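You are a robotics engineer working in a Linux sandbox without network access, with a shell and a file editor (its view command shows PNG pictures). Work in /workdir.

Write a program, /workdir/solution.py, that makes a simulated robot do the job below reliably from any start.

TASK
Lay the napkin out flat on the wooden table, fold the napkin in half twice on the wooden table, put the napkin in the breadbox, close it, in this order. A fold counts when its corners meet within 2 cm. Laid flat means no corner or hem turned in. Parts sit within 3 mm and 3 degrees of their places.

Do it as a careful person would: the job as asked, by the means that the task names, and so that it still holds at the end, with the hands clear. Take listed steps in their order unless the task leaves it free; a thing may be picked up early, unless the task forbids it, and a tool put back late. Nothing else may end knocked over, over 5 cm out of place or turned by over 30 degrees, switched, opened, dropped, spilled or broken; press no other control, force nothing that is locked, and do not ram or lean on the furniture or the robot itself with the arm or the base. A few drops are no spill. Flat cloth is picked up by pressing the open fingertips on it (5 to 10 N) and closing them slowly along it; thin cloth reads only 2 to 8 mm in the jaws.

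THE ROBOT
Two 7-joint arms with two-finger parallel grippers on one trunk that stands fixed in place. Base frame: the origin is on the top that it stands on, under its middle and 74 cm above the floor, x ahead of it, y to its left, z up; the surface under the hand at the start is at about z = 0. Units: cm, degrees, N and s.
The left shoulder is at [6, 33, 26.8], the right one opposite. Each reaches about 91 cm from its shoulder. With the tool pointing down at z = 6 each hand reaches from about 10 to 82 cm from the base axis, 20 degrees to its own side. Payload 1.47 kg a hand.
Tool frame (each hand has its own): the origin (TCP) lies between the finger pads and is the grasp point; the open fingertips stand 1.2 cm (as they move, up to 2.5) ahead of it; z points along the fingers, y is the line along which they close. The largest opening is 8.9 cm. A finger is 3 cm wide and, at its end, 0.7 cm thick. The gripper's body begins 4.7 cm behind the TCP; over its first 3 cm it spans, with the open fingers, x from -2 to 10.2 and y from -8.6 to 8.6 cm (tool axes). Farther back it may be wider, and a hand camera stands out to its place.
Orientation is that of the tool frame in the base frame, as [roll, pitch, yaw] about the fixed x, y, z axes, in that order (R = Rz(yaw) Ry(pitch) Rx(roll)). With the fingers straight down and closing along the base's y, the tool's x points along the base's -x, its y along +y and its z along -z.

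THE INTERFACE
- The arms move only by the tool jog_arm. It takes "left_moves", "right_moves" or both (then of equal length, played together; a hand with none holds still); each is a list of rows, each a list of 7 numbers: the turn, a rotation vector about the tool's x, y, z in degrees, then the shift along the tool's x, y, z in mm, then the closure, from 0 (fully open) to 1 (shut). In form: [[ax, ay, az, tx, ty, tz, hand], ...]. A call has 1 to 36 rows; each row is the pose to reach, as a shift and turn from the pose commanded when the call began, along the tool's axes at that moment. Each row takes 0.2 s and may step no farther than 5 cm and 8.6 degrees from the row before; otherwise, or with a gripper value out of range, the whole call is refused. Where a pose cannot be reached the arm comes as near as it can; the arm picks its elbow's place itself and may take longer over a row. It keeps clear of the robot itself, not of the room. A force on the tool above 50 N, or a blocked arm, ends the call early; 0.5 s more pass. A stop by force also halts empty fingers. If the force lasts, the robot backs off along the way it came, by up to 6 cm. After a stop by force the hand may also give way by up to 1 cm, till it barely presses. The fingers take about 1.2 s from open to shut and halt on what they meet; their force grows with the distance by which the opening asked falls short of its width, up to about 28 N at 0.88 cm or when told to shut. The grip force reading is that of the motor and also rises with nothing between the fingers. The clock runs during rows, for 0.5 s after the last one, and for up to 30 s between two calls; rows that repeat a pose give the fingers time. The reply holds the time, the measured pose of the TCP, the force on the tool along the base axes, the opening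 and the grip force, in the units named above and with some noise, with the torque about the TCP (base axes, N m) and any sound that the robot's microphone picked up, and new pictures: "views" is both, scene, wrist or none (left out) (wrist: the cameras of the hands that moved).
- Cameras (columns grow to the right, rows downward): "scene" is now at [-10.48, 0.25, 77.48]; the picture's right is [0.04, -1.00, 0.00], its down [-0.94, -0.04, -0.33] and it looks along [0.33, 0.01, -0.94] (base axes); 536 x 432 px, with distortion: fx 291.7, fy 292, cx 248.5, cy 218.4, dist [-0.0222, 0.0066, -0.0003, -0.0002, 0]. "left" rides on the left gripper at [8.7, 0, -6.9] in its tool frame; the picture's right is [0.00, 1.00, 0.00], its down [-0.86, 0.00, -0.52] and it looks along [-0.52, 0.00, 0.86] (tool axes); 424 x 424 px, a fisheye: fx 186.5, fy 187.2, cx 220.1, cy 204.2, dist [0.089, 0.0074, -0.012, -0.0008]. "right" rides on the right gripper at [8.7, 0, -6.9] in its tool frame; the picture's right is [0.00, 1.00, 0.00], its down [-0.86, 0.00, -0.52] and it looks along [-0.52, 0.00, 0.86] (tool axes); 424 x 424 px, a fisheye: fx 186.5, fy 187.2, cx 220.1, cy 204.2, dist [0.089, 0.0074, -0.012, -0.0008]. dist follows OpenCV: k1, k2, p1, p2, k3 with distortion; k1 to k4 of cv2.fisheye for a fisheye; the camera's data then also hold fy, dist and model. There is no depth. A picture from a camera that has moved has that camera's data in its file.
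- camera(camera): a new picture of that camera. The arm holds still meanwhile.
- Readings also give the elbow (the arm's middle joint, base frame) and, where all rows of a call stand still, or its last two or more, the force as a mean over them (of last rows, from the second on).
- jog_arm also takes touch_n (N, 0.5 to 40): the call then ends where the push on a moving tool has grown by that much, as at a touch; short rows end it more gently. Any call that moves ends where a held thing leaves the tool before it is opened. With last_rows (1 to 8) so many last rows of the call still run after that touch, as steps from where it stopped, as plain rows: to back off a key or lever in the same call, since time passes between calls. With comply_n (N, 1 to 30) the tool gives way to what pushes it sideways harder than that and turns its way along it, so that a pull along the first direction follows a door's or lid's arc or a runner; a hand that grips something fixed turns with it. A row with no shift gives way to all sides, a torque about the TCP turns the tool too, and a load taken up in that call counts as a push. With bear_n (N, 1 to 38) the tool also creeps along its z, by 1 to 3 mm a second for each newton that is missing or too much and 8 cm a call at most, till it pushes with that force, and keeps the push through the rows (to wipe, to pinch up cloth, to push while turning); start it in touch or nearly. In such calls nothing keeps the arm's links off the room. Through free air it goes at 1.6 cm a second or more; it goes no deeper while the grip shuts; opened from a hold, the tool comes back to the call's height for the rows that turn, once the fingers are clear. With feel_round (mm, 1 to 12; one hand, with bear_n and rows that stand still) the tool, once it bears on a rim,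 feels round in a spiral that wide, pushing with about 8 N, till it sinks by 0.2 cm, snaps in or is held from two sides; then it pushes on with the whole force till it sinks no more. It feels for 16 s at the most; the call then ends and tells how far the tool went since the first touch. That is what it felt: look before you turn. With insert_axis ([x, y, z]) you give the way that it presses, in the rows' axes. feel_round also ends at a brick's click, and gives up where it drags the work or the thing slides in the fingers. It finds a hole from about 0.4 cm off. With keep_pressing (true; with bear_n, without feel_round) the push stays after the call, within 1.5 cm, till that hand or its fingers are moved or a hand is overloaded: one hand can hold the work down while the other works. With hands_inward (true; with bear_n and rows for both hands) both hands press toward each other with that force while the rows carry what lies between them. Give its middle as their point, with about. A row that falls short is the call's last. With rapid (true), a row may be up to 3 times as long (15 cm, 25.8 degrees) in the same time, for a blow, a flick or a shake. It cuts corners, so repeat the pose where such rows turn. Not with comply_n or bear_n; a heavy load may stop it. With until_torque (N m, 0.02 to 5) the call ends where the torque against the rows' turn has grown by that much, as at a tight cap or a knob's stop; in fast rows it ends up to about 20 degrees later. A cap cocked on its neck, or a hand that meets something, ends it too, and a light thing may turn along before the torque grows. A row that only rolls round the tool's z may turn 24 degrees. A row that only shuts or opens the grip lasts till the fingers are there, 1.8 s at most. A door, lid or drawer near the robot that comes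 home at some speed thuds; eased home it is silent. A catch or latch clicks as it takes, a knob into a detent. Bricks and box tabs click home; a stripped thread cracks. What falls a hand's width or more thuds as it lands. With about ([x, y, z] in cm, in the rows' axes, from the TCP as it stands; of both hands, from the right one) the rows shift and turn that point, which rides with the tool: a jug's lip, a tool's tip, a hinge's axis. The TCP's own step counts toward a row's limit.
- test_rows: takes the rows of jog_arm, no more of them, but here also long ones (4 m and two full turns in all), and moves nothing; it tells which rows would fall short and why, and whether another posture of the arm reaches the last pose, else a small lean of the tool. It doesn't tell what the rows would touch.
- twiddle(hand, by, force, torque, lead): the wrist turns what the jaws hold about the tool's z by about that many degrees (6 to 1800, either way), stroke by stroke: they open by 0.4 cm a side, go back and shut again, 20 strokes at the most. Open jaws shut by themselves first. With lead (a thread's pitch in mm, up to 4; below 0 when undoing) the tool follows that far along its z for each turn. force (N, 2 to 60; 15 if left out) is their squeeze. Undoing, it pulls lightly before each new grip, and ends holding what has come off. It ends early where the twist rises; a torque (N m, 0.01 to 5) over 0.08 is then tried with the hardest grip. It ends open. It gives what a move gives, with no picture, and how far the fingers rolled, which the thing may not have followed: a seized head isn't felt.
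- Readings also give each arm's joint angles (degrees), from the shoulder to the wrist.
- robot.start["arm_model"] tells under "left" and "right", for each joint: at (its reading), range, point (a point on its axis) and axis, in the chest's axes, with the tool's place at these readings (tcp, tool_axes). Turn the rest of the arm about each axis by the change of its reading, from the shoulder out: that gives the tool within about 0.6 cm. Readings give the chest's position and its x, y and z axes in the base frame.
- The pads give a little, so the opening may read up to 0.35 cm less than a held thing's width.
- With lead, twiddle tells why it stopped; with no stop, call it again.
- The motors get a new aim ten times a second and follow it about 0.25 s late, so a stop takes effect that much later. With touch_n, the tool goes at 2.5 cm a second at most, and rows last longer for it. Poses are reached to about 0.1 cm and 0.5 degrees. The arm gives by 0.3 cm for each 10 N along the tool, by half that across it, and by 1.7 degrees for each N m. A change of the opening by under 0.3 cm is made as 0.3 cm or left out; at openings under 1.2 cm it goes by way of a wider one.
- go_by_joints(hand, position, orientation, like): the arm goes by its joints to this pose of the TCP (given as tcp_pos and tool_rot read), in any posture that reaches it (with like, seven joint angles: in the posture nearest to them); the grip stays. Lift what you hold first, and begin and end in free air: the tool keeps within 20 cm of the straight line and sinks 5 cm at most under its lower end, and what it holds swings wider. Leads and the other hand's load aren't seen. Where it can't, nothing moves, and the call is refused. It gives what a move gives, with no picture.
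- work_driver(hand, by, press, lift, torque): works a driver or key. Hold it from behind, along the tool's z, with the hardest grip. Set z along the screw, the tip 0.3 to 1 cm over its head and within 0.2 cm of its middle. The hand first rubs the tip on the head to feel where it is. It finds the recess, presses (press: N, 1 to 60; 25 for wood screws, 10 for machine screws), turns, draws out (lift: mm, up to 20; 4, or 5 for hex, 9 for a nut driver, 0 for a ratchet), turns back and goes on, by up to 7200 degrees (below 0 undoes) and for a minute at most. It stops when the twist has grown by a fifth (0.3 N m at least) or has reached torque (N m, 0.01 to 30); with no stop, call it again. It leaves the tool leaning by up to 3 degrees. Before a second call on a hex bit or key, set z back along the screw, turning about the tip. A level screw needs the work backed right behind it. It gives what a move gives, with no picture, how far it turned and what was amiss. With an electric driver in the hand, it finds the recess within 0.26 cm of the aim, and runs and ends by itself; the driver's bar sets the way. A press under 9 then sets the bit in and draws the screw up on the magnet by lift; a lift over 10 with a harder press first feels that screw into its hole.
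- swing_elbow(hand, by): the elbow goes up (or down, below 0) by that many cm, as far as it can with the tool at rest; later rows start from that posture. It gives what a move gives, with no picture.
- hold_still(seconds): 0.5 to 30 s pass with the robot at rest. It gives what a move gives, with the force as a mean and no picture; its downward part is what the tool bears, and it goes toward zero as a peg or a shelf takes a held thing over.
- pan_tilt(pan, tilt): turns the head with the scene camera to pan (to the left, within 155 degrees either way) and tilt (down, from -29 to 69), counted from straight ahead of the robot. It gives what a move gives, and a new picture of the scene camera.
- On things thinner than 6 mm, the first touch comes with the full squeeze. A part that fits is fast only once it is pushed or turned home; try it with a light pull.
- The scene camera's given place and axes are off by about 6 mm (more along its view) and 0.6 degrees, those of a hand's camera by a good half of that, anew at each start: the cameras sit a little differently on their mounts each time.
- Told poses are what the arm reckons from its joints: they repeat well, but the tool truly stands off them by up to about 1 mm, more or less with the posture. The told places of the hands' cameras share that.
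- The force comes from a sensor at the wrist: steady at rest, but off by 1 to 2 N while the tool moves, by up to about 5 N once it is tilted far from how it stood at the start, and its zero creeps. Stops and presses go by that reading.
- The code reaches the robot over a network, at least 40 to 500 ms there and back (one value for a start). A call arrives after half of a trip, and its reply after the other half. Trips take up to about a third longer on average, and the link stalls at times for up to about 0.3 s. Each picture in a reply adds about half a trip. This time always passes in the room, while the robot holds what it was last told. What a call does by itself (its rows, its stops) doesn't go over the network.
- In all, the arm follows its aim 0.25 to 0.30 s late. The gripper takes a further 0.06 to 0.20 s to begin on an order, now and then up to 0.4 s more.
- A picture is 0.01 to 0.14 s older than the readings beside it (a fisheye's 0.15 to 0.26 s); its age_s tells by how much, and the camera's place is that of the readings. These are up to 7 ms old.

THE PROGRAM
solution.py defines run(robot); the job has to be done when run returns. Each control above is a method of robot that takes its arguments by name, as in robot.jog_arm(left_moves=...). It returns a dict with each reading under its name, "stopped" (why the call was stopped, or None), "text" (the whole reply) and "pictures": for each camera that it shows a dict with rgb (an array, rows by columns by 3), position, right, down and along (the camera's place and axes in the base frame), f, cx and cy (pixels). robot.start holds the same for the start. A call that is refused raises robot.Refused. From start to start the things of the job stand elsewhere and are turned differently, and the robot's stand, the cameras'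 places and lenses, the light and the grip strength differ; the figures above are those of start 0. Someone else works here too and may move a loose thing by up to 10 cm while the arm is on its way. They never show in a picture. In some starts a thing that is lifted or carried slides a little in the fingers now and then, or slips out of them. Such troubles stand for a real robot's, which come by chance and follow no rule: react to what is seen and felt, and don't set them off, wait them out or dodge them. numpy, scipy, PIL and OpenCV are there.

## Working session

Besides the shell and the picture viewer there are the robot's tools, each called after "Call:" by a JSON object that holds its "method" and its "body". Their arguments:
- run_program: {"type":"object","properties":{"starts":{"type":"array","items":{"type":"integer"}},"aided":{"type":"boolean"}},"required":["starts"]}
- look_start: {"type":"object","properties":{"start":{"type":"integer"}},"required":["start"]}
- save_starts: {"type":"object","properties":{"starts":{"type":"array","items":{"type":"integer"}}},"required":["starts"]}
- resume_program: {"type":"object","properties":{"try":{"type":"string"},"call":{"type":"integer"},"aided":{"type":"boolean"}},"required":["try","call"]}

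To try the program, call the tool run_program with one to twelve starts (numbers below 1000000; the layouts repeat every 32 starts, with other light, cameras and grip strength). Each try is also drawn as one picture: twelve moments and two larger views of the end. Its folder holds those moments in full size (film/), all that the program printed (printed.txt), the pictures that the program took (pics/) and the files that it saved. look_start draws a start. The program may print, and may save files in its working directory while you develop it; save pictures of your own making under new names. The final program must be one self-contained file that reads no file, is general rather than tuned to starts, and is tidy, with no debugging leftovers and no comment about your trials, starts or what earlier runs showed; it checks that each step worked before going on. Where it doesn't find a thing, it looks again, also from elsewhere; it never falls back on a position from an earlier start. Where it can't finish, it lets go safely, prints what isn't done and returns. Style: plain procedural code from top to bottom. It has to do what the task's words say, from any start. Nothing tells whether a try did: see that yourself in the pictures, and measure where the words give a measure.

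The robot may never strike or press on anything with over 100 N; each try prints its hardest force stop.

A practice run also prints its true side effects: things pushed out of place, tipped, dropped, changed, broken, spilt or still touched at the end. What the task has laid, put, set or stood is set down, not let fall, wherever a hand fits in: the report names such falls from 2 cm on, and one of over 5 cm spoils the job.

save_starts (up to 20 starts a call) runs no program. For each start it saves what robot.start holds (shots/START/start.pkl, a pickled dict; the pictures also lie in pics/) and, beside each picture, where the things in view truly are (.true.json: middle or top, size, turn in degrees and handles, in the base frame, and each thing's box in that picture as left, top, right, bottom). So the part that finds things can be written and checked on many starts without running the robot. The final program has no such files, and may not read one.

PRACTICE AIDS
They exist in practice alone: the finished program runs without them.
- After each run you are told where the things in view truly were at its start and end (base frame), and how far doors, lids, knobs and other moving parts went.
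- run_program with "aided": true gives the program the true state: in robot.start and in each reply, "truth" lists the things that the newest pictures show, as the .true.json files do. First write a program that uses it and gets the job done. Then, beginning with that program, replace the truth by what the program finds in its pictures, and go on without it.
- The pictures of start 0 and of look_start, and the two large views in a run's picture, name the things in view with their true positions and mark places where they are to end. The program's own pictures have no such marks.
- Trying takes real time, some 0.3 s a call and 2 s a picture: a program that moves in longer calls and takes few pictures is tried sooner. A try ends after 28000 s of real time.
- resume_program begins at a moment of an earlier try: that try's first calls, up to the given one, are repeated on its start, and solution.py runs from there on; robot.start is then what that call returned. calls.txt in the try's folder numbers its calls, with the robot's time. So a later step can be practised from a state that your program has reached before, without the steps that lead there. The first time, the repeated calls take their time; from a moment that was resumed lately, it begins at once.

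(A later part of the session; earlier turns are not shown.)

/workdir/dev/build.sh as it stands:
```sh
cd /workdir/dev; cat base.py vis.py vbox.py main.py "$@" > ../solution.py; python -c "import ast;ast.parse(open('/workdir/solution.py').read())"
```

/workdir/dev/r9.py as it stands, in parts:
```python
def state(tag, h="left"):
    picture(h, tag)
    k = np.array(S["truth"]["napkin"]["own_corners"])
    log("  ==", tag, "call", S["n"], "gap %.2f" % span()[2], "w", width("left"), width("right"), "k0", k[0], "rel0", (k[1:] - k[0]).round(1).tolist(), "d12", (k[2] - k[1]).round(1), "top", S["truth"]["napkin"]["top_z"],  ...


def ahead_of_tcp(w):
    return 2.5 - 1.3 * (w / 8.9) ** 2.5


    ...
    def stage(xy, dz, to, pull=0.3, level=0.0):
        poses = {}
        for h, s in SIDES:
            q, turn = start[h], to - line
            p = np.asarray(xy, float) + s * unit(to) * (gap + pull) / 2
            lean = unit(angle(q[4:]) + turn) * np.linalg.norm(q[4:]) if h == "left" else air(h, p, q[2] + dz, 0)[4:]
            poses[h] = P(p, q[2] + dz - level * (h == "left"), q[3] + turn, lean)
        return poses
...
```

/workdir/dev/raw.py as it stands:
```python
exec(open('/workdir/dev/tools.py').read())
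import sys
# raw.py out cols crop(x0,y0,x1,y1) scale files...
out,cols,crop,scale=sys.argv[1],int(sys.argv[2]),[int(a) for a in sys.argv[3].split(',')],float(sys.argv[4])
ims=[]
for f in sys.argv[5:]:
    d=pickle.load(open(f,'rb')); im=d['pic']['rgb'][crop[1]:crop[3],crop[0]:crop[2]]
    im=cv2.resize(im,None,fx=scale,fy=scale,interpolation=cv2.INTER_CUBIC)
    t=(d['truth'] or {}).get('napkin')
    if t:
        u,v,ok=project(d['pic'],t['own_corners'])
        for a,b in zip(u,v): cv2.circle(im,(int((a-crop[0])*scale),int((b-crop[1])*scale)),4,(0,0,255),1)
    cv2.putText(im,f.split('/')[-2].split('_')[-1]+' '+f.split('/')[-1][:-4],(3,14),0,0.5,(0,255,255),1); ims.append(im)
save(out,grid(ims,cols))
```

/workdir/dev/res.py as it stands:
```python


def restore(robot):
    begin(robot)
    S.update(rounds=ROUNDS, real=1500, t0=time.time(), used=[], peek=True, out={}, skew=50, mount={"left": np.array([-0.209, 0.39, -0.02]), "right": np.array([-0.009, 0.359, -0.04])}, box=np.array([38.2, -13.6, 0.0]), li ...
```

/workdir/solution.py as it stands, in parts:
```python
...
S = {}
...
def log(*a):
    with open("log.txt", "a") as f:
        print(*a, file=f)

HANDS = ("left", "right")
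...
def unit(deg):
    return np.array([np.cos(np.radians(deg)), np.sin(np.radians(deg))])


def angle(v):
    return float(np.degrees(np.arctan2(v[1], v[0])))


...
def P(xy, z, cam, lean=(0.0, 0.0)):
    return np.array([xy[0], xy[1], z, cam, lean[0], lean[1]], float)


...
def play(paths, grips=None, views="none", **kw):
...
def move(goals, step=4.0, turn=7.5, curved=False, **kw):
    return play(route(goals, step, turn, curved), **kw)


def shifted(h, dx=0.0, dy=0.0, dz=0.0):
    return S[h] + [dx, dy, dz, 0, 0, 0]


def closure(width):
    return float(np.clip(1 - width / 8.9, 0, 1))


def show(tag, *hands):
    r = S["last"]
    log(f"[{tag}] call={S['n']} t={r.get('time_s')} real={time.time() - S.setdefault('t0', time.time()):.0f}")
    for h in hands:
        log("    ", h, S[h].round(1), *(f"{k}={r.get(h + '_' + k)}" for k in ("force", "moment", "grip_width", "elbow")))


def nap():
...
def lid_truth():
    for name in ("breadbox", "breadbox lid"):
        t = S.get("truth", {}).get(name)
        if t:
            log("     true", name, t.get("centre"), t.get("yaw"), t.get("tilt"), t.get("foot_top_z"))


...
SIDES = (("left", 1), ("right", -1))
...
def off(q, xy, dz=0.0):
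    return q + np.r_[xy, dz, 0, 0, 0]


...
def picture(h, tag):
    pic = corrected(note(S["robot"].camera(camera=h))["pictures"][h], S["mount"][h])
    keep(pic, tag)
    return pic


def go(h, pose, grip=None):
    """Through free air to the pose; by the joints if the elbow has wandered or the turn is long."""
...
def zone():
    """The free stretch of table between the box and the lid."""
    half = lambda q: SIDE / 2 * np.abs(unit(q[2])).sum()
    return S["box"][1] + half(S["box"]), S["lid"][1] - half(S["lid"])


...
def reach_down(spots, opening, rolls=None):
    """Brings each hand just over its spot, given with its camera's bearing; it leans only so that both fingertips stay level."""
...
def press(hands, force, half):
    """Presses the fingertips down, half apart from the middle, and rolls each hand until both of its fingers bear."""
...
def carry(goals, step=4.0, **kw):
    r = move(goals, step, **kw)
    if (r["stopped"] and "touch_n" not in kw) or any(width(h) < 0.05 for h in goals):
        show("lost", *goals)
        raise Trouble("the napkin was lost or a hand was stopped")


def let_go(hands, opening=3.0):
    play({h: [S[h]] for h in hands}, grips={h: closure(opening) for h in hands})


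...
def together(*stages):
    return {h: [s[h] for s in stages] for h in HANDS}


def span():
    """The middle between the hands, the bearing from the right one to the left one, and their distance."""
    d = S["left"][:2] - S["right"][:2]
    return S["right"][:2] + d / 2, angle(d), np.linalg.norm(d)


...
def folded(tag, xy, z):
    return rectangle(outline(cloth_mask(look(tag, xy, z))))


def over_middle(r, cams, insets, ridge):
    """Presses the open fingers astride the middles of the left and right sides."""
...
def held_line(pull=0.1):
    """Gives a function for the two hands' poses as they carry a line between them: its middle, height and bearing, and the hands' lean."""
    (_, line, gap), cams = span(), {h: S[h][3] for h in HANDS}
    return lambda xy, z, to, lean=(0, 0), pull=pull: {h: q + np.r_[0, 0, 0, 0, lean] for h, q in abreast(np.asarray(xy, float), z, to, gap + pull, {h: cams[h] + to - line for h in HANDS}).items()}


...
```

View /tmp/a.png

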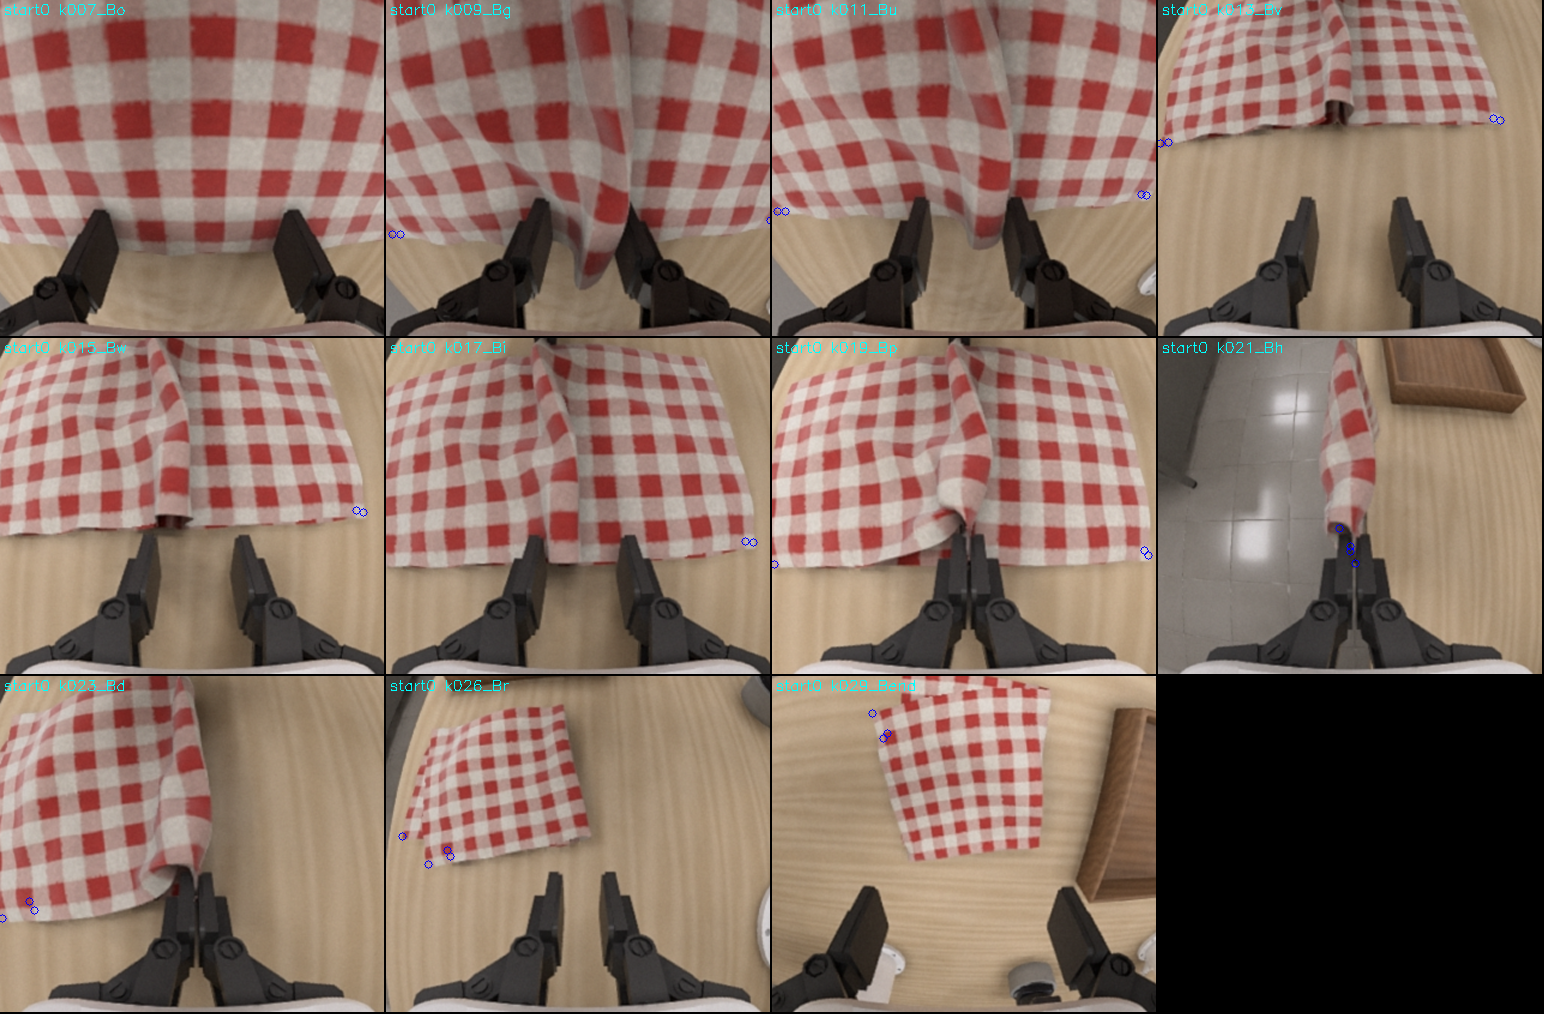

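```bash
cd /workdir/dev; python - <<'EOF'
src=open('r9.py').read()
head=src[:src.index('def ahead_of_tcp')]
open('r10.py','w').write(head+'''def gather(a, b, rows=7):
    widths = list(np.linspace(a, b, rows)[1:]) + [b]
    play({h: [S[h]] * len(widths) for h in HANDS}, grips={h: [closure(w) for w in widths] for h in HANDS}, bear_n=8)


def run(robot):
    restore(robot)
    S["peek"] = False
    try:
        x, y = S["edge"] - 18, zone()[0] + 8
        r = folded("Aend", [x - 2, y + 8], 24)
        over_middle(r, {"left": 0, "right": 180}, {"left": 1.7, "right": 1.7}, 8.6)
        gather(8.6, 6.2, 5)
        state("Bg")
        move({h: shifted(h, dz=0.8) for h in HANDS})
        let_go(HANDS, 8.6)
        state("Bg1")
        press(HANDS, 8, 4.6)
        gather(8.6, 4)
        state("Bg2")
        gather(4, 1.6, 5)
        state("Bg3")
        gather(1.6, 0, 5)
        state("Bp"); picture("right", "BpR")
        (mid, line, _), stage = span(), held_line(0.3)
        x, y = S["edge"], zone()[0] + 14
        carry(together(stage(mid, 15.5, line), stage([x + 3, y], 16.5, 90), stage([x + 3, y], 16.5, 90)), 2.5)
        state("Bh")
        carry(together(*[stage([x + s, y], z, 90) for s, z in ((3, 7), (-1, 5), (-6, 4), (-15, 3.3))]), 2)
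        state("Bd")
        let_go(HANDS, 1.8)
        move({h: [off(S[h], [-3, 0], 0.6), off(S[h], [-7, 0], 1.6), off(S[h], [-8, 0], 7)] for h in HANDS}, 1.5)
        state("Br")
        folded("Bend", [x - 16, y], 18)
    except Trouble as e:
        log("   TROUBLE:", e)
''')
EOF
sh build.sh res.py r10.py; python -c "import ast;ast.parse(open('/workdir/solution.py').read())"
```

```text
(no output)
```

Call:
{"method": "resume_program", "body": {"try": "039_start0", "call": 213, "aided": true}}

```text
start 0: the program ran to its end; ended at 540 s after 35 calls; force stops 0; side effects: none; picture: runs/042_start0/film.png
truly, at the start (base frame, cm): napkin middle [7.6, 58.5, 1.8], its own corners [[5.6, 62.8, 0.1], [13.8, 66.0, 1.2], [14.9, 55.0, 0.4], [-1.5, 51.3, 0.1]], 27% lying open; wooden table top [15.3, 16.0, 0.0], turned -90.0 degrees; breadbox inside top [38.3, -14.0, 0.6], turned 90.0 degrees; breadbox lid middle [39.3, 58.0, 2.1], turned 90.0 degrees; breadbox middle [38.3, -14.0, 2.5], turned 90.0 degrees
truly, at the end (base frame, cm): napkin middle [41.9, 13.5, 0.3], its own corners [[48.5, 22.2, 0.1], [48.6, 22.3, 0.3], [49.7, 22.7, 0.1], [48.2, 22.1, 0.2]], 26% lying open; wooden table top [15.3, 16.0, 0.0], turned -90.0 degrees; breadbox inside top [38.3, -14.0, 0.6], turned 90.0 degrees; breadbox lid middle [39.2, 66.9, 2.1], turned 90.0 degrees; breadbox middle [38.3, -14.0, 2.5], turned 90.0 degrees
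```

```bash
cd /workdir/runs/042_start0; cat log.txt | cut -c1-260; cd /workdir;  python dev/raw.py /tmp/a.png 4 60,60,380,340 1.2 runs/042_start0/k*_B*.pkl
```

```text
[Aend] call=2 t=475.1 real=4
     napkin [[17.9, 21.5, 0.1], [52.2, 22.6, 0.1], [53.1, 22.6, 0.1], [18.8, 21.4, 0.1]] 0.51 1.1 apart [ 0.9  0.9 33.4 34.3 34.3 35.2]
   rect {45: [52.6, 22.7], 135: [18.0, 21.9], -135: [18.7, 4.8], -45: [53.0, 5.7]} yaw 1 sides [34.6 17.  34.3 17. ] short [0.5 0.3 0.4 0.3] area 585 dent 0.4
   spots {'left': array([35.37892716, 20.60280102]), 'right': array([35.82363504,  6.9776831 ])} 91.9
     press left 0.63 z 1.62 right -0.66 z 1.48
     press left 0.48 z 1.63 right -0.32 z 1.46
     press left 0.20 z 1.60 right -0.13 z 1.42
  == Bg call 11 gap 13.12 w 6.27 6.24 k0 [19.6 22.   0.1] rel0 [[31.8, 0.7, 0.0], [32.7, 0.7, 0.0], [0.7, -0.2, 0.0]] d12 [0.9 0.  0. ] top 2.2 max 32.7
   STOPPED: stopped in row 1 (right hand): the held thing left the tool; the commanded pose is now the measured one ('left', array([35., 20.,  3., 92., -0.,  8.]), [9.6, 30.91, 56.31], [-1.7, -2.4, 24.6, 161.0, 24.3, 19.8, 91.8]) ('right', array([ 36.,   7.,  
  == Bg1 call 14 gap 13.58 w 8.57 8.57 k0 [19.5 21.9  0.2] rel0 [[31.6, 0.7, -0.1], [32.5, 0.6, -0.1], [0.8, -0.2, -0.1]] d12 [ 0.9 -0.1  0. ] top 2.2 max 32.5
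     press left 0.51 z 1.64 right 0.07 z 1.46
     press left 0.48 z 1.64 right 0.01 z 1.46
     press left 0.21 z 1.65 right 0.10 z 1.46
  == Bg2 call 19 gap 13.22 w 3.89 4.0 k0 [22.  22.2  0.1] rel0 [[27.1, 0.4, 0.1], [28.0, 0.4, 0.0], [0.8, -0.2, 0.0]] d12 [ 0.9  0.  -0.1] top 3.9 max 28.0
  == Bg3 call 21 gap 13.28 w 1.68 1.65 k0 [23.2 22.1  0.1] rel0 [[24.8, 0.4, 0.1], [25.7, 0.4, 0.0], [0.5, -0.2, 0.0]] d12 [ 0.9  0.  -0.1] top 4.8 max 25.7
  == Bp call 23 gap 13.16 w 0.76 0.39 k0 [23.9 22.1  0.1] rel0 [[23.5, 0.2, 0.1], [24.5, 0.3, 0.0], [0.4, -0.2, 0.0]] d12 [ 1.   0.1 -0.1] top 4.8 max 24.5
   SHORT left 0.6735394053969316 [57.4 19.1 16.5 91.  -0.2  9. ] [57.1 19.1 15.9 90.9  0.5  8.7] ["left joints allow a turn about the tool's z of: [310.0, -80.0]", "right joints allow a turn about the tool's z of: [50.0, -330.0]"]
   SHORT right 0.7694591046415888 [ 57.4   5.7  16.5 -89.1   0.    0. ] [ 57.3   5.5  15.8 -88.7   0.3   0.3] ["left joints allow a turn about the tool's z of: [310.0, -80.0]", "right joints allow a turn about the tool's z of: [50.0, -330.0]"]
  == Bh call 26 gap 13.59 w 0.48 0.36 k0 [56.6 21.5  1.6] rel0 [[0.7, -0.2, 0.3], [0.4, -0.1, -1.3], [0.1, -0.5, 0.3]] d12 [-0.3  0.1 -1.6] top 17.8 max 1.7
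  == Bd call 28 gap 13.39 w 0.45 0.36 k0 [50.6 21.4  0.1] rel0 [[-0.1, 0.2, 0.3], [1.2, 0.5, 0.0], [-0.3, -0.1, 0.1]] d12 [ 1.3  0.3 -0.3] top 5.5 max 1.6
  == Br call 31 gap 13.35 w 1.85 1.76 k0 [48.5 22.2  0.1] rel0 [[0.1, 0.1, 0.2], [1.2, 0.5, 0.0], [-0.3, -0.1, 0.1]] d12 [ 1.1  0.4 -0.2] top 2.2 max 1.6
[Bend] call=35 t=539.3 real=348
     napkin [[48.5, 22.2, 0.1], [48.6, 22.3, 0.3], [49.7, 22.7, 0.1], [48.2, 22.1, 0.2]] 0.26 2.2 apart [0.2 0.3 0.5 1.2 1.3 1.6]
   rect {45: [49.7, 22.5], 135: [32.0, 20.9], -135: [33.6, 4.2], -45: [51.2, 5.3]} yaw 4 sides [17.8 16.8 17.7 17.2] short [ 0.5 -0.5  0.1  0.4] area 303 dent 0.3
```

View /tmp/a.png

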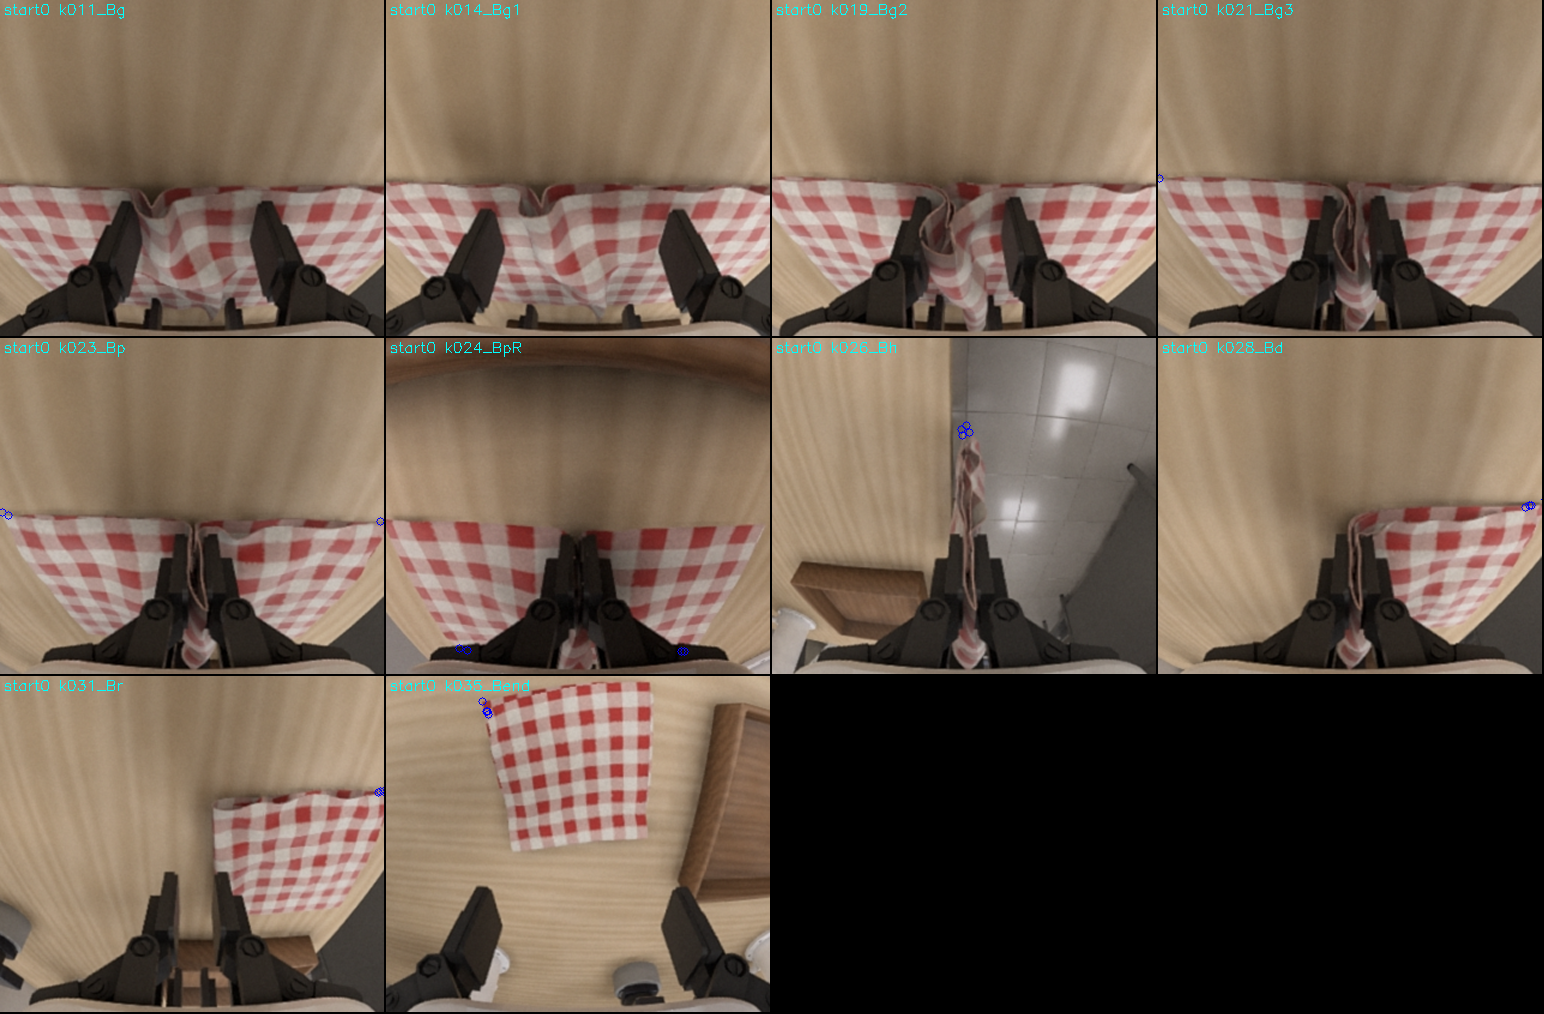

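```bash
cd /workdir/runs; head -5 042_start0/calls.txt; tail -3 042_start0/calls.txt; for r in 036 037 038 039; do echo == $r; grep -E "napkin|== A|spots" ${r}_start0/log.txt | head -9 | cut -c1-220; done; cat ../dev/r7.py | head -50
```

```text
1 1.9 s jog_arm
2 5.9 s go_by_joints
3 9.1 s go_by_joints
4 9.4 s camera
5 9.9 s camera
246 535.9 s jog_arm
247 539.3 s jog_arm
248 539.6 s camera
== 036
     napkin [[19.6, 14.7, 0.1], [19.8, 48.8, 0.1], [54.1, 49.3, 0.1], [53.5, 15.6, 0.3]] 1.0 0.7 apart [33.7 33.9 34.1 34.3 47.3 48.9]
   spots {'left': array([36.68893173, 47.51002697]), 'right': array([36.56876577, 16.79908734])} 89.6
     napkin [[22.3, 14.7, 0.1], [22.3, 49.0, 0.1], [51.8, 50.0, 0.1], [51.6, 15.8, 0.2]] 0.85 2.0 apart [29.3 29.5 34.2 34.3 44.3 46. ]
     napkin [[18.1, 32.4, 2.8], [51.8, 29.1, 1.2], [53.4, 29.0, 1.1], [19.5, 28.8, 1.7]] 0.09 18.4 apart [ 1.6  4.  32.3 33.9 33.9 35.5]
     napkin [[17.6, 21.2, 0.1], [51.8, 22.7, 0.1], [53.2, 22.7, 0.1], [18.8, 21.6, 0.1]] 0.49 2.7 apart [ 1.3  1.4 33.  34.2 34.4 35.6]
     napkin [[17.6, 21.2, 0.1], [51.8, 22.8, 0.1], [53.2, 22.7, 0.1], [18.9, 21.6, 0.1]] 0.5 1.1 apart [ 1.4  1.4 32.9 34.2 34.3 35.6]
   spots {'left': array([35.23099761, 20.46760874]), 'right': array([35.61009981,  6.79187438])} 91.6
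     napkin [[21.4, 22.0, 0.1], [49.4, 22.4, 0.1], [51.2, 22.1, 0.1], [21.4, 21.5, 0.1]] 0.43 3.1 apart [ 0.5  1.8 28.  28.  29.8 29.8]
     napkin [[56.4, 21.5, 2.7], [57.5, 20.7, 3.1], [57.7, 20.0, 0.7], [56.6, 19.3, 1.3]] 0.05 19.6 apart [1.4 1.4 2.5 2.5 2.6 2.8]
== 037
     napkin [[19.6, 14.7, 0.1], [19.8, 48.8, 0.1], [54.1, 49.3, 0.1], [53.5, 15.6, 0.3]] 1.0 0.7 apart [33.7 33.9 34.1 34.3 47.3 48.9]
   spots {'left': array([36.43512125, 47.43909356]), 'right': array([37.06487875, 16.76090644])} 91.2
     napkin [[19.5, 21.9, 0.1], [53.7, 20.1, 0.1], [52.6, 22.1, 0.1], [18.4, 20.4, 0.1]] 0.5 1.5 apart [ 1.9  2.3 33.1 34.2 34.2 35.3]
   spots {'left': array([35.85234693, 19.77630476]), 'right': array([35.8431134 ,  6.10000047])} 90.0
== 038
     napkin [[19.6, 14.7, 0.1], [19.8, 48.8, 0.1], [54.1, 49.3, 0.1], [53.5, 15.6, 0.3]] 1.0 0.7 apart [33.7 33.9 34.1 34.3 47.3 48.9]
   spots {'left': array([36.93112226, 47.45011137]), 'right': array([36.56887774, 16.74988863])} 89.3
     napkin [[17.9, 21.5, 0.1], [52.1, 22.8, 0.1], [54.0, 21.7, 0.1], [19.6, 22.4, 0.1]] 0.5 1.4 apart [ 1.9  2.2 32.5 34.2 34.4 36.1]
   spots {'left': array([35.73273679, 20.8302809 ]), 'right': array([35.68787741,  7.09999306])} 89.8
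     napkin [[23.2, 23.0, 0.2], [48.3, 23.2, 0.1], [50.5, 22.1, 0.1], [23.7, 22.9, 0.1]] 0.39 3.7 apart [ 0.5  2.5 24.6 25.1 26.8 27.3]
     napkin [[45.6, 27.7, 14.3], [47.0, 28.1, 15.2], [47.0, 28.3, 12.8], [46.1, 26.7, 13.8]] 0.07 30.2 apart [1.2 1.7 2.1 2.1 2.2 2.4]
     napkin [[45.7, 14.9, 8.1], [49.5, 17.0, 8.7], [48.5, 12.6, 4.4], [48.2, 13.5, 7.3]] 0.1 29.6 apart [3.  3.1 4.  4.4 5.2 6.2]
     napkin [[45.7, 15.4, 8.1], [49.2, 17.0, 8.9], [47.8, 12.0, 4.1], [47.5, 12.7, 7.0]] 0.09 29.8 apart [3.  3.4 3.9 5.  5.7 7.1]
     napkin [[55.4, 14.7, 8.1], [58.7, 17.5, 9.0], [58.2, 12.5, 3.8], [57.9, 13.1, 6.7]] 0.09 29.4 apart [3.  3.3 4.4 5.  5.6 7.2]
== 039
     napkin [[19.6, 14.7, 0.1], [19.8, 48.8, 0.1], [54.1, 49.3, 0.1], [53.5, 15.6, 0.3]] 1.0 0.7 apart [33.7 33.9 34.1 34.3 47.3 48.9]
   spots {'left': array([36.75754588, 47.54228912]), 'right': array([36.66425009, 16.79999263])} 89.8
  == Ap gap 30.55 F [-1.6, 0.5, 7.9] [-1.0, -0.3, 7.9] w 0.25 0.48 rel0 [[0.5, 34.3, 0.0], [29.9, 35.1, 0.0], [29.5, 0.9, 0.2]] d12 [29.4  0.8  0. ]
  == Ah4 gap 30.91 F [-0.8, 0.5, -0.8] [-0.1, -0.2, -0.6] w 0.25 0.2 rel0 [[34.0, -0.2, -0.9], [35.1, -0.1, -1.0], [1.2, -1.0, -0.5]] d12 [ 1.1  0.1 -0.1]
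  == Ah8 gap 31.42 F [-0.9, 0.4, -0.6] [-0.1, -0.2, -0.3] w 0.25 0.2 rel0 [[34.1, 0.0, -0.9], [35.1, 0.1, -1.0], [1.2, -1.1, -0.4]] d12 [ 1.   0.1 -0.1]
  == Ah12 gap 31.73 F [-0.8, 0.4, -0.8] [-0.2, -0.3, -0.5] w 0.25 0.2 rel0 [[34.2, -0.3, -1.0], [35.2, -0.2, -1.1], [1.2, -1.2, -0.5]] d12 [ 1.   0.1 -0.1]
  == Ah16 gap 32.15 F [-0.9, 0.5, -1.1] [0.0, -0.2, -0.2] w 0.25 0.2 rel0 [[34.1, -0.5, -0.9], [35.1, -0.4, -1.0], [1.1, -1.3, -0.5]] d12 [ 1.   0.1 -0.1]
  == Ah10 gap 31.63 F [-0.5, 0.3, -0.4] [0.1, -0.2, -0.3] w 0.25 0.2 rel0 [[34.1, -0.3, -1.0], [35.1, -0.2, -1.1], [1.2, -1.3, -0.5]] d12 [ 1.   0.1 -0.1]
  == Ad gap 31.70 F [-0.7, 0.5, -0.4] [-0.1, 0.2, -0.2] w 0.25 0.2 rel0 [[34.3, 1.1, 0.0], [35.2, 1.1, 0.0], [0.8, -0.2, 0.0]] d12 [0.9 0.  0. ]


def state(tag, h="left"):
    picture(h, tag)
    k = np.array(S["truth"]["napkin"]["own_corners"])
    r = S["last"]
    log("  ==", tag, "gap %.2f" % span()[2], "F", r["left_force"], r["right_force"], "w", width("left"), width("right"), "rel0", (k[1:] - k[0]).round(1).tolist(), "d12", (k[2] - k[1]).round(1))


def run(robot):
    restore(robot)
    try:
        r = rectangle(find_napkin("u01")["rim"])
        S["peek"] = False
        r["corners"] = {o: c + [0.1, 0] for o, c in r["corners"].items()}
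        take_middle(r, {"left": 0, "right": 0}, {"left": 1.6, "right": 1.6}, 5.2)
        state("Ap")
        (mid, line, _), stage = span(), held_line(0.4)
        x, y = S["edge"] - 18, zone()[0] + 8
        carry(together(stage(mid, 19, line), stage([x, y + 21], 21, line / 2), stage([x, y + 23], 21, 0)), 2.5)
        for pull in (0.4, 0.8, 1.2, 1.6, 1.0):
            q = stage([x, y + 23], 21, 0, pull=pull)
            play({h: [q[h]] * 4 for h in HANDS})
            state("Ah%d" % (pull * 10))
        snap("scene", "Ah")
        carry(together(*[stage([x, y + s], z, 0, (0, -lean), 1.0) for s, z, lean in ((22, 17.3, 0), (19.5, 15.8, 0), (15, 14.6, 2), (10, 10.8, 8), (5, 6.3, 13), (0, 3.7, 16))]), 2)
        state("Ad")
        leave(-90)
        r = folded("Aend", [x - 2, y + 8], 24)
        over_middle(r, {"left": 0, "right": 180}, {"left": 1.8, "right": -0.2}, 7.6)
        state("Bo")
        for widths in ([6.8, 6, 5.2, 4.4, 3.6, 3, 3], [2.3, 1.6, 1.6], [0.8, 0, 0]):
            play({h: [S[h]] * len(widths) for h in HANDS}, grips={h: [closure(w) for w in widths] for h in HANDS}, bear_n=8)
            state("Bp%d" % (widths[-1] * 10))
        (mid, line, _), stage = span(), held_line(0.2)
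        x, y = S["edge"], zone()[0] + 14
        carry(together(stage(mid, 19, line), stage([x + 3, y], 20, 90)), 2.5)
        for pull in (0.2, 0.6, 1.0, 0.7):
            q = stage([x + 3, y], 20, 90, pull=pull)
            play({h: [q[h]] * 4 for h in HANDS})
            state("Bh%d" % (pull * 10))
        carry(together(*[stage([x + s, y], z, 90, (-lean, 0), 0.7) for s, z, lean in ((3, 9, 0), (-1, 6.5, 0), (-8, 4.6, 12), (-20, 3.9, 22))]), 2)
        state("Bd")
        leave(180)
        folded("Bend", [x - 16, y], 18)
    except Trouble as e:
        log("   TROUBLE:", e)
```

```bash
cd /workdir/runs; python - <<'EOF'
import re,glob,numpy as np,ast
for f in sorted(glob.glob('03[3-5]_start*/log.txt')):
    out=[]
    for l in open(f):
        m=re.match(r'\s+napkin (\[\[.*?\]\]) ([\d.]+) ([\d.]+)',l)
        if m:
            k=np.array(ast.literal_eval(m.group(1))); o=float(m.group(2))
            sides=np.linalg.norm(k-np.roll(k,-1,0),axis=1)
            if o>0.93 and sides.min()>30:
                d=np.linalg.norm(k[0]-k[2])-np.linalg.norm(k[1]-k[3])
                s='%.1f(%s)'%(d,' '.join('%.1f'%a for a in sides))
                if not out or out[-1]!=s: out.append(s)
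            elif 0.45<o<0.56:
                D=np.sort(np.linalg.norm(k[:,None]-k,axis=2)[np.triu_indices(4,1)])
                if D[1]<5: out.append('FOLD %s'%D[:2].round(1))
    print(f[:-8],*out)
EOF
```

```text
033_start0
034_start0 3.3(32.1 33.0 33.9 32.8) 4.1(31.1 31.2 32.9 33.2)
034_start17
034_start2
034_start5
034_start8
034_start9
035_start0 1.6(34.1 34.3 33.7 33.9) FOLD [3.2 4. ] FOLD [0.6 2. ] FOLD [0.6 2. ]
035_start1 1.9(31.5 33.0 34.4 33.7) 1.2(32.1 33.3 34.2 33.9) 1.9(31.5 33.1 34.2 34.0) 2.9(32.5 33.0 33.4 34.3) FOLD [2.5 4.3] FOLD [0.6 2.9] FOLD [0.6 2.1]
035_start28 2.8(33.6 34.2 34.0 33.3) -0.6(33.9 32.8 33.7 34.4) 1.2(33.3 34.0 34.4 33.7)
035_start5 3.0(31.9 32.0 33.1 33.1) 1.9(31.9 30.5 33.6 33.7) 1.3(32.8 31.8 33.2 33.8) 2.6(32.7 32.4 33.7 34.4) 2.0(33.1 32.5 34.0 34.2) -0.6(31.8 32.9 34.1 32.8) 1.7(32.3 30.7 34.3 33.1) 1.3(32.7 32.9 34.2 33.7) 0.1(32.2 31.8 33.8 34.3)
035_start8 2.2(33.2 34.0 31.3 30.4) 3.1(34.0 33.6 31.6 31.2) 4.9(33.2 33.4 31.4 30.8) 3.8(33.9 33.7 31.8 31.2) 2.1(34.4 33.1 30.8 31.1) 2.5(34.3 33.5 31.4 31.3)
035_start9
```

```bash
cd /workdir/dev; python - <<'EOF'
src=open('r10.py').read()
head=src[:src.index('def run(robot)')]
open('r11.py','w').write(head+'''def run(robot):
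    restore(robot)
    S["peek"] = False
    try:
        x, y = S["edge"] - 18, zone()[0] + 8
        r = folded("Aend", [x - 2, y + 8], 24)
        over_middle(r, {"left": 0, "right": 180}, {"left": 1.7, "right": 1.7}, 8.6)
        gather(8.6, 6.2, 5)
        play({h: [shifted(h, dz=0.6)] for h in HANDS}, grips=dict.fromkeys(HANDS, closure(6.6)))
        play({h: [shifted(h, dz=-0.3)] * 2 for h in HANDS}, grips=dict.fromkeys(HANDS, closure(8.6)))
        play({h: [S[h]] * 5 for h in HANDS}, bear_n=8)
        gather(8.6, 0, 14)
        state("Bp")
        (mid, line, _), stage = span(), held_line(0.3)
        x, y = S["box"][0], zone()[0] + 13
        carry(together(stage(mid, 15.5, line), stage([x, y + 15], 16.5, line / 2), stage([x, y + 18], 16.5, 0), stage([x, y + 18], 16.5, 0)), 2.5)
        state("Bh")
        carry(together(*[stage([x, y + s], z, 0) for s, z in ((18, 14.8), (15.5, 13.2), (11.5, 11.8), (7.5, 8.8), (3.5, 5.2), (0, 3.3))]), 2)
        state("Bd")
        let_go(HANDS, 2.2)
        move({h: [off(S[h], [0, -3], 0.8), off(S[h], [0, -6.5], 2.0), off(S[h], [0, -7], 7)] for h in HANDS}, 1.5)
        r = folded("Bend", [x - 4, y + 2], 18)
        ends = {"left": r["corners"][-45], "right": r["corners"][-135]}
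        line = angle(ends["left"] - ends["right"])
        bite, w = 1.0, 2.4
        spots = {h: ends[h] - s * 1.7 * unit(line) + unit(line + 90) * (bite - w / 2) for h, s in SIDES}
        reach_down({h: (spots[h], line + (0 if h == "left" else 180)) for h in HANDS}, w, {h: unit(line - 90) * np.degrees(0.3 / w) for h in HANDS})
        play({h: [S[h]] * 6 for h in HANDS}, bear_n=6)
        state("Co"); show("Co", *HANDS)
        widths = [2.0, 1.6, 1.2, 0.8, 0.4, 0, 0, 0]
        play({h: [off(S[h], unit(line + 90) * (w - v) * 0.45) for v in widths] for h in HANDS}, grips={h: [closure(v) for v in widths] for h in HANDS}, bear_n=6)
        state("Cp"); picture("right", "CpR")
        (mid, line, _), stage = span(), held_line(0.2)
        box, yaw = S["box"][:2], S["box"][2]
        left = unit(yaw + 90)
        carry(together(stage(mid - 0.5 * left, 5, line), stage(box + 15 * left, 8.5, yaw), stage(box + 10 * left, 8.7, yaw)), 2)
        state("Cr")
        carry(together(*[stage(box + s * left, z, yaw, lean * left) for s, z, lean in ((4, 7, 4), (-3, 4.6, 10), (-8, 3.5, 12), (-8, 3.5, 12))]), 2)
        state("Cd")
        let_go(HANDS, 1.8)
        move({h: shifted(h, dy=1.5, dz=12) for h in HANDS}, 2.5)
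        go("right", P([36, box[1] - 24], 24, -45), 0)
        go("left", P(box - [4, 0], 19, 0), 0)
        picture("left", "Cend"); nap(); lid_truth()
    except Trouble as e:
        log("   TROUBLE:", e)
''')
EOF
sh build.sh res.py r11.py; python -c "import ast;ast.parse(open('/workdir/solution.py').read())"
```

```text
(no output)
```

Call:
{"method": "resume_program", "body": {"try": "039_start0", "call": 213, "aided": true}}

```text
start 0: the program ran to its end; ended at 565 s after 43 calls; force stops 0; side effects: none; picture: runs/043_start0/film.png
truly, at the start (base frame, cm): napkin middle [7.6, 58.5, 1.8], its own corners [[5.6, 62.8, 0.1], [13.8, 66.0, 1.2], [14.9, 55.0, 0.4], [-1.5, 51.3, 0.1]], 27% lying open; wooden table top [15.3, 16.0, 0.0], turned -90.0 degrees; breadbox inside top [38.3, -14.0, 0.6], turned 90.0 degrees; breadbox lid middle [39.3, 58.0, 2.1], turned 90.0 degrees; breadbox middle [38.3, -14.0, 2.5], turned 90.0 degrees
truly, at the end (base frame, cm): napkin middle [38.2, -14.8, 1.0], its own corners [[48.8, -9.7, 0.7], [45.2, -6.6, 0.8], [44.0, -4.5, 0.7], [44.6, -5.6, 0.9]], 27% lying open; wooden table top [15.3, 16.0, 0.0], turned -90.0 degrees; breadbox inside top [38.3, -14.0, 0.6], turned 90.0 degrees; breadbox lid middle [39.2, 66.9, 2.1], turned 90.0 degrees; breadbox middle [38.3, -14.0, 2.5], turned 90.0 degrees
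```

```bash
cd /workdir/runs/043_start0; cat log.txt | cut -c1-260; cd /workdir;  python dev/raw.py /tmp/a.png 4 60,60,380,340 1.2 runs/043_start0/k*_[BC]*.pkl
```

```text
[Aend] call=2 t=475.1 real=4
     napkin [[17.9, 21.5, 0.1], [52.2, 22.6, 0.1], [53.1, 22.6, 0.1], [18.8, 21.4, 0.1]] 0.51 1.1 apart [ 0.9  0.9 33.4 34.3 34.3 35.2]
   rect {45: [52.6, 22.7], 135: [18.0, 21.9], -135: [18.7, 4.8], -45: [53.0, 5.7]} yaw 1 sides [34.6 17.  34.3 17. ] short [0.5 0.3 0.4 0.3] area 585 dent 0.4
   spots {'left': array([35.37892716, 20.60280102]), 'right': array([35.82363504,  6.9776831 ])} 91.9
     press left 0.33 z 1.60 right -0.42 z 1.47
  == Bp call 13 gap 13.21 w 0.36 0.45 k0 [24.4 23.2  0.1] rel0 [[23.6, -0.9, 0.0], [25.2, -1.1, 0.0], [-0.3, -0.7, 0.0]] d12 [ 1.6 -0.2  0. ] top 3.3 max 25.5
   SHORT left 0.9467052458497646 [45.  29.4 16.5 -0.3  9.  -0. ] [44.4 29.6 15.8 -0.  10.3 -0.2] ["left joints allow a turn about the tool's z of: [180.0, -170.0]", "right joints allow a turn about the tool's z of: [0.0, -360.0]"]
   SHORT right 1.2647509026050443 [ 31.4  29.4  16.5 -98.2  -0.8  -3.4] [ 32.3  28.8  15.8 -99.5  -1.3  -2.8] ["left joints allow a turn about the tool's z of: [180.0, -170.0]", "right joints allow a turn about the tool's z of: [0.0, -360.0]"]
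  == Bh call 15 gap 12.12 w 0.36 0.48 k0 [47.2 29.9  2.3] rel0 [[-1.8, -0.7, -1.2], [-2.2, -1.1, -2.2], [-2.0, 0.5, -1.9]] d12 [-0.4 -0.4 -1. ] top 16.1 max 3.3
  == Bd call 17 gap 12.92 w 0.36 0.56 k0 [47.8 22.5  0.1] rel0 [[-1.3, -0.3, 0.1], [-2.0, 2.2, 0.0], [-1.7, 0.8, 0.2]] d12 [-0.7  2.5 -0.1] top 3.8 max 3.0
   SHORT right 0.6069596362197429 [  31.9   11.6    3.5 -105.9   -0.2   -0.3] [  32.4   11.5    3.8 -106.9   -0.8   -0.2] ["left joints allow a turn about the tool's z of: [240.0, -160.0]", "right joints allow a turn about the tool's z of: [50.0, -360.0]"]
   SHORT left 0.8928605714219932 [44.6  4.6 10.5 -1.5 10.1 -0.8] [45.3  4.3 10.9 -0.5  8.1  0.3] ["left joints allow a turn about the tool's z of: [250.0, -150.0]", "right joints allow a turn about the tool's z of: [10.0, -360.0]"]
   SHORT right 1.2897674208941716 [  32.4    4.5   10.8 -106.9   -0.8   -0.2] [  31.3    4.8   10.3 -104.1    0.8   -0.2] ["left joints allow a turn about the tool's z of: [250.0, -150.0]", "right joints allow a turn about the tool's z of: [10.0, -360.0]"]
[Bend] call=23 t=526.5 real=266
     napkin [[49.9, 19.1, 0.1], [46.4, 22.1, 0.2], [45.6, 24.5, 0.1], [46.1, 23.0, 0.3]] 0.26 2.1 apart [1.  1.6 2.5 4.6 5.4 6.9]
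   rect {45: [50.1, 22.4], 135: [30.8, 25.1], -135: [28.9, 8.9], -45: [46.7, 5.7]} yaw -11 sides [19.5 16.3 18.  17.1] short [2.4 1.1 0.3 0.3] area 304 dent 2.7
  == Co call 30 gap 14.57 w 2.41 2.41 k0 [49.9 19.1  0.1] rel0 [[-3.5, 3.0, 0.1], [-4.3, 5.4, 0.0], [-3.8, 3.9, 0.2]] d12 [-0.8  2.4 -0.1] top 2.1 max 6.9
[Co] call=30 t=541.1 real=299
     left [ 44.9   5.7   2.8 -10.4   6.1  -8.2] force=[-3.0, 0.2, 6.2] moment=[-0.15, -0.08, -0.03] grip_width=2.41 elbow=[22.21, 25.7, 50.68]
     right [ 30.7   8.6   2.7 169.9  -1.3  -7.3] force=[-1.0, -1.9, 6.3] moment=[0.08, -0.03, 0.0] grip_width=2.41 elbow=[12.5, -19.82, 52.71]
  == Cp call 32 gap 14.51 w 0.25 0.45 k0 [50.  18.7  0.1] rel0 [[-3.5, 3.3, 0.1], [-4.2, 5.7, 0.0], [-3.7, 4.0, 0.1]] d12 [-0.7  2.4 -0.1] top 2.3 max 7.1
  == Cr call 35 gap 14.87 w 0.2 0.39 k0 [48.   7.   0.2] rel0 [[-3.8, 2.7, 0.0], [-5.0, 4.9, -0.1], [-4.2, 3.4, 0.0]] d12 [-1.2  2.2 -0.1] top 8.0 max 7.0
  == Cd call 37 gap 14.47 w 0.2 0.39 k0 [48.8 -9.8  0.7] rel0 [[-3.7, 3.0, 0.1], [-4.9, 5.2, 0.0], [-4.3, 4.1, 0.2]] d12 [-1.2  2.2 -0.1] top 3.2 max 7.1
     napkin [[48.8, -9.7, 0.7], [45.2, -6.6, 0.8], [44.0, -4.5, 0.7], [44.6, -5.6, 0.9]] 0.27 3.2 apart [1.2 1.3 2.4 4.8 5.9 7.1]
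     true breadbox [38.3, -14.0, 2.5] 90.0 0 [0.0, 5.0]
     true breadbox lid [39.2, 66.9, 2.1] 90.0 0 [0.0, 4.2]
```

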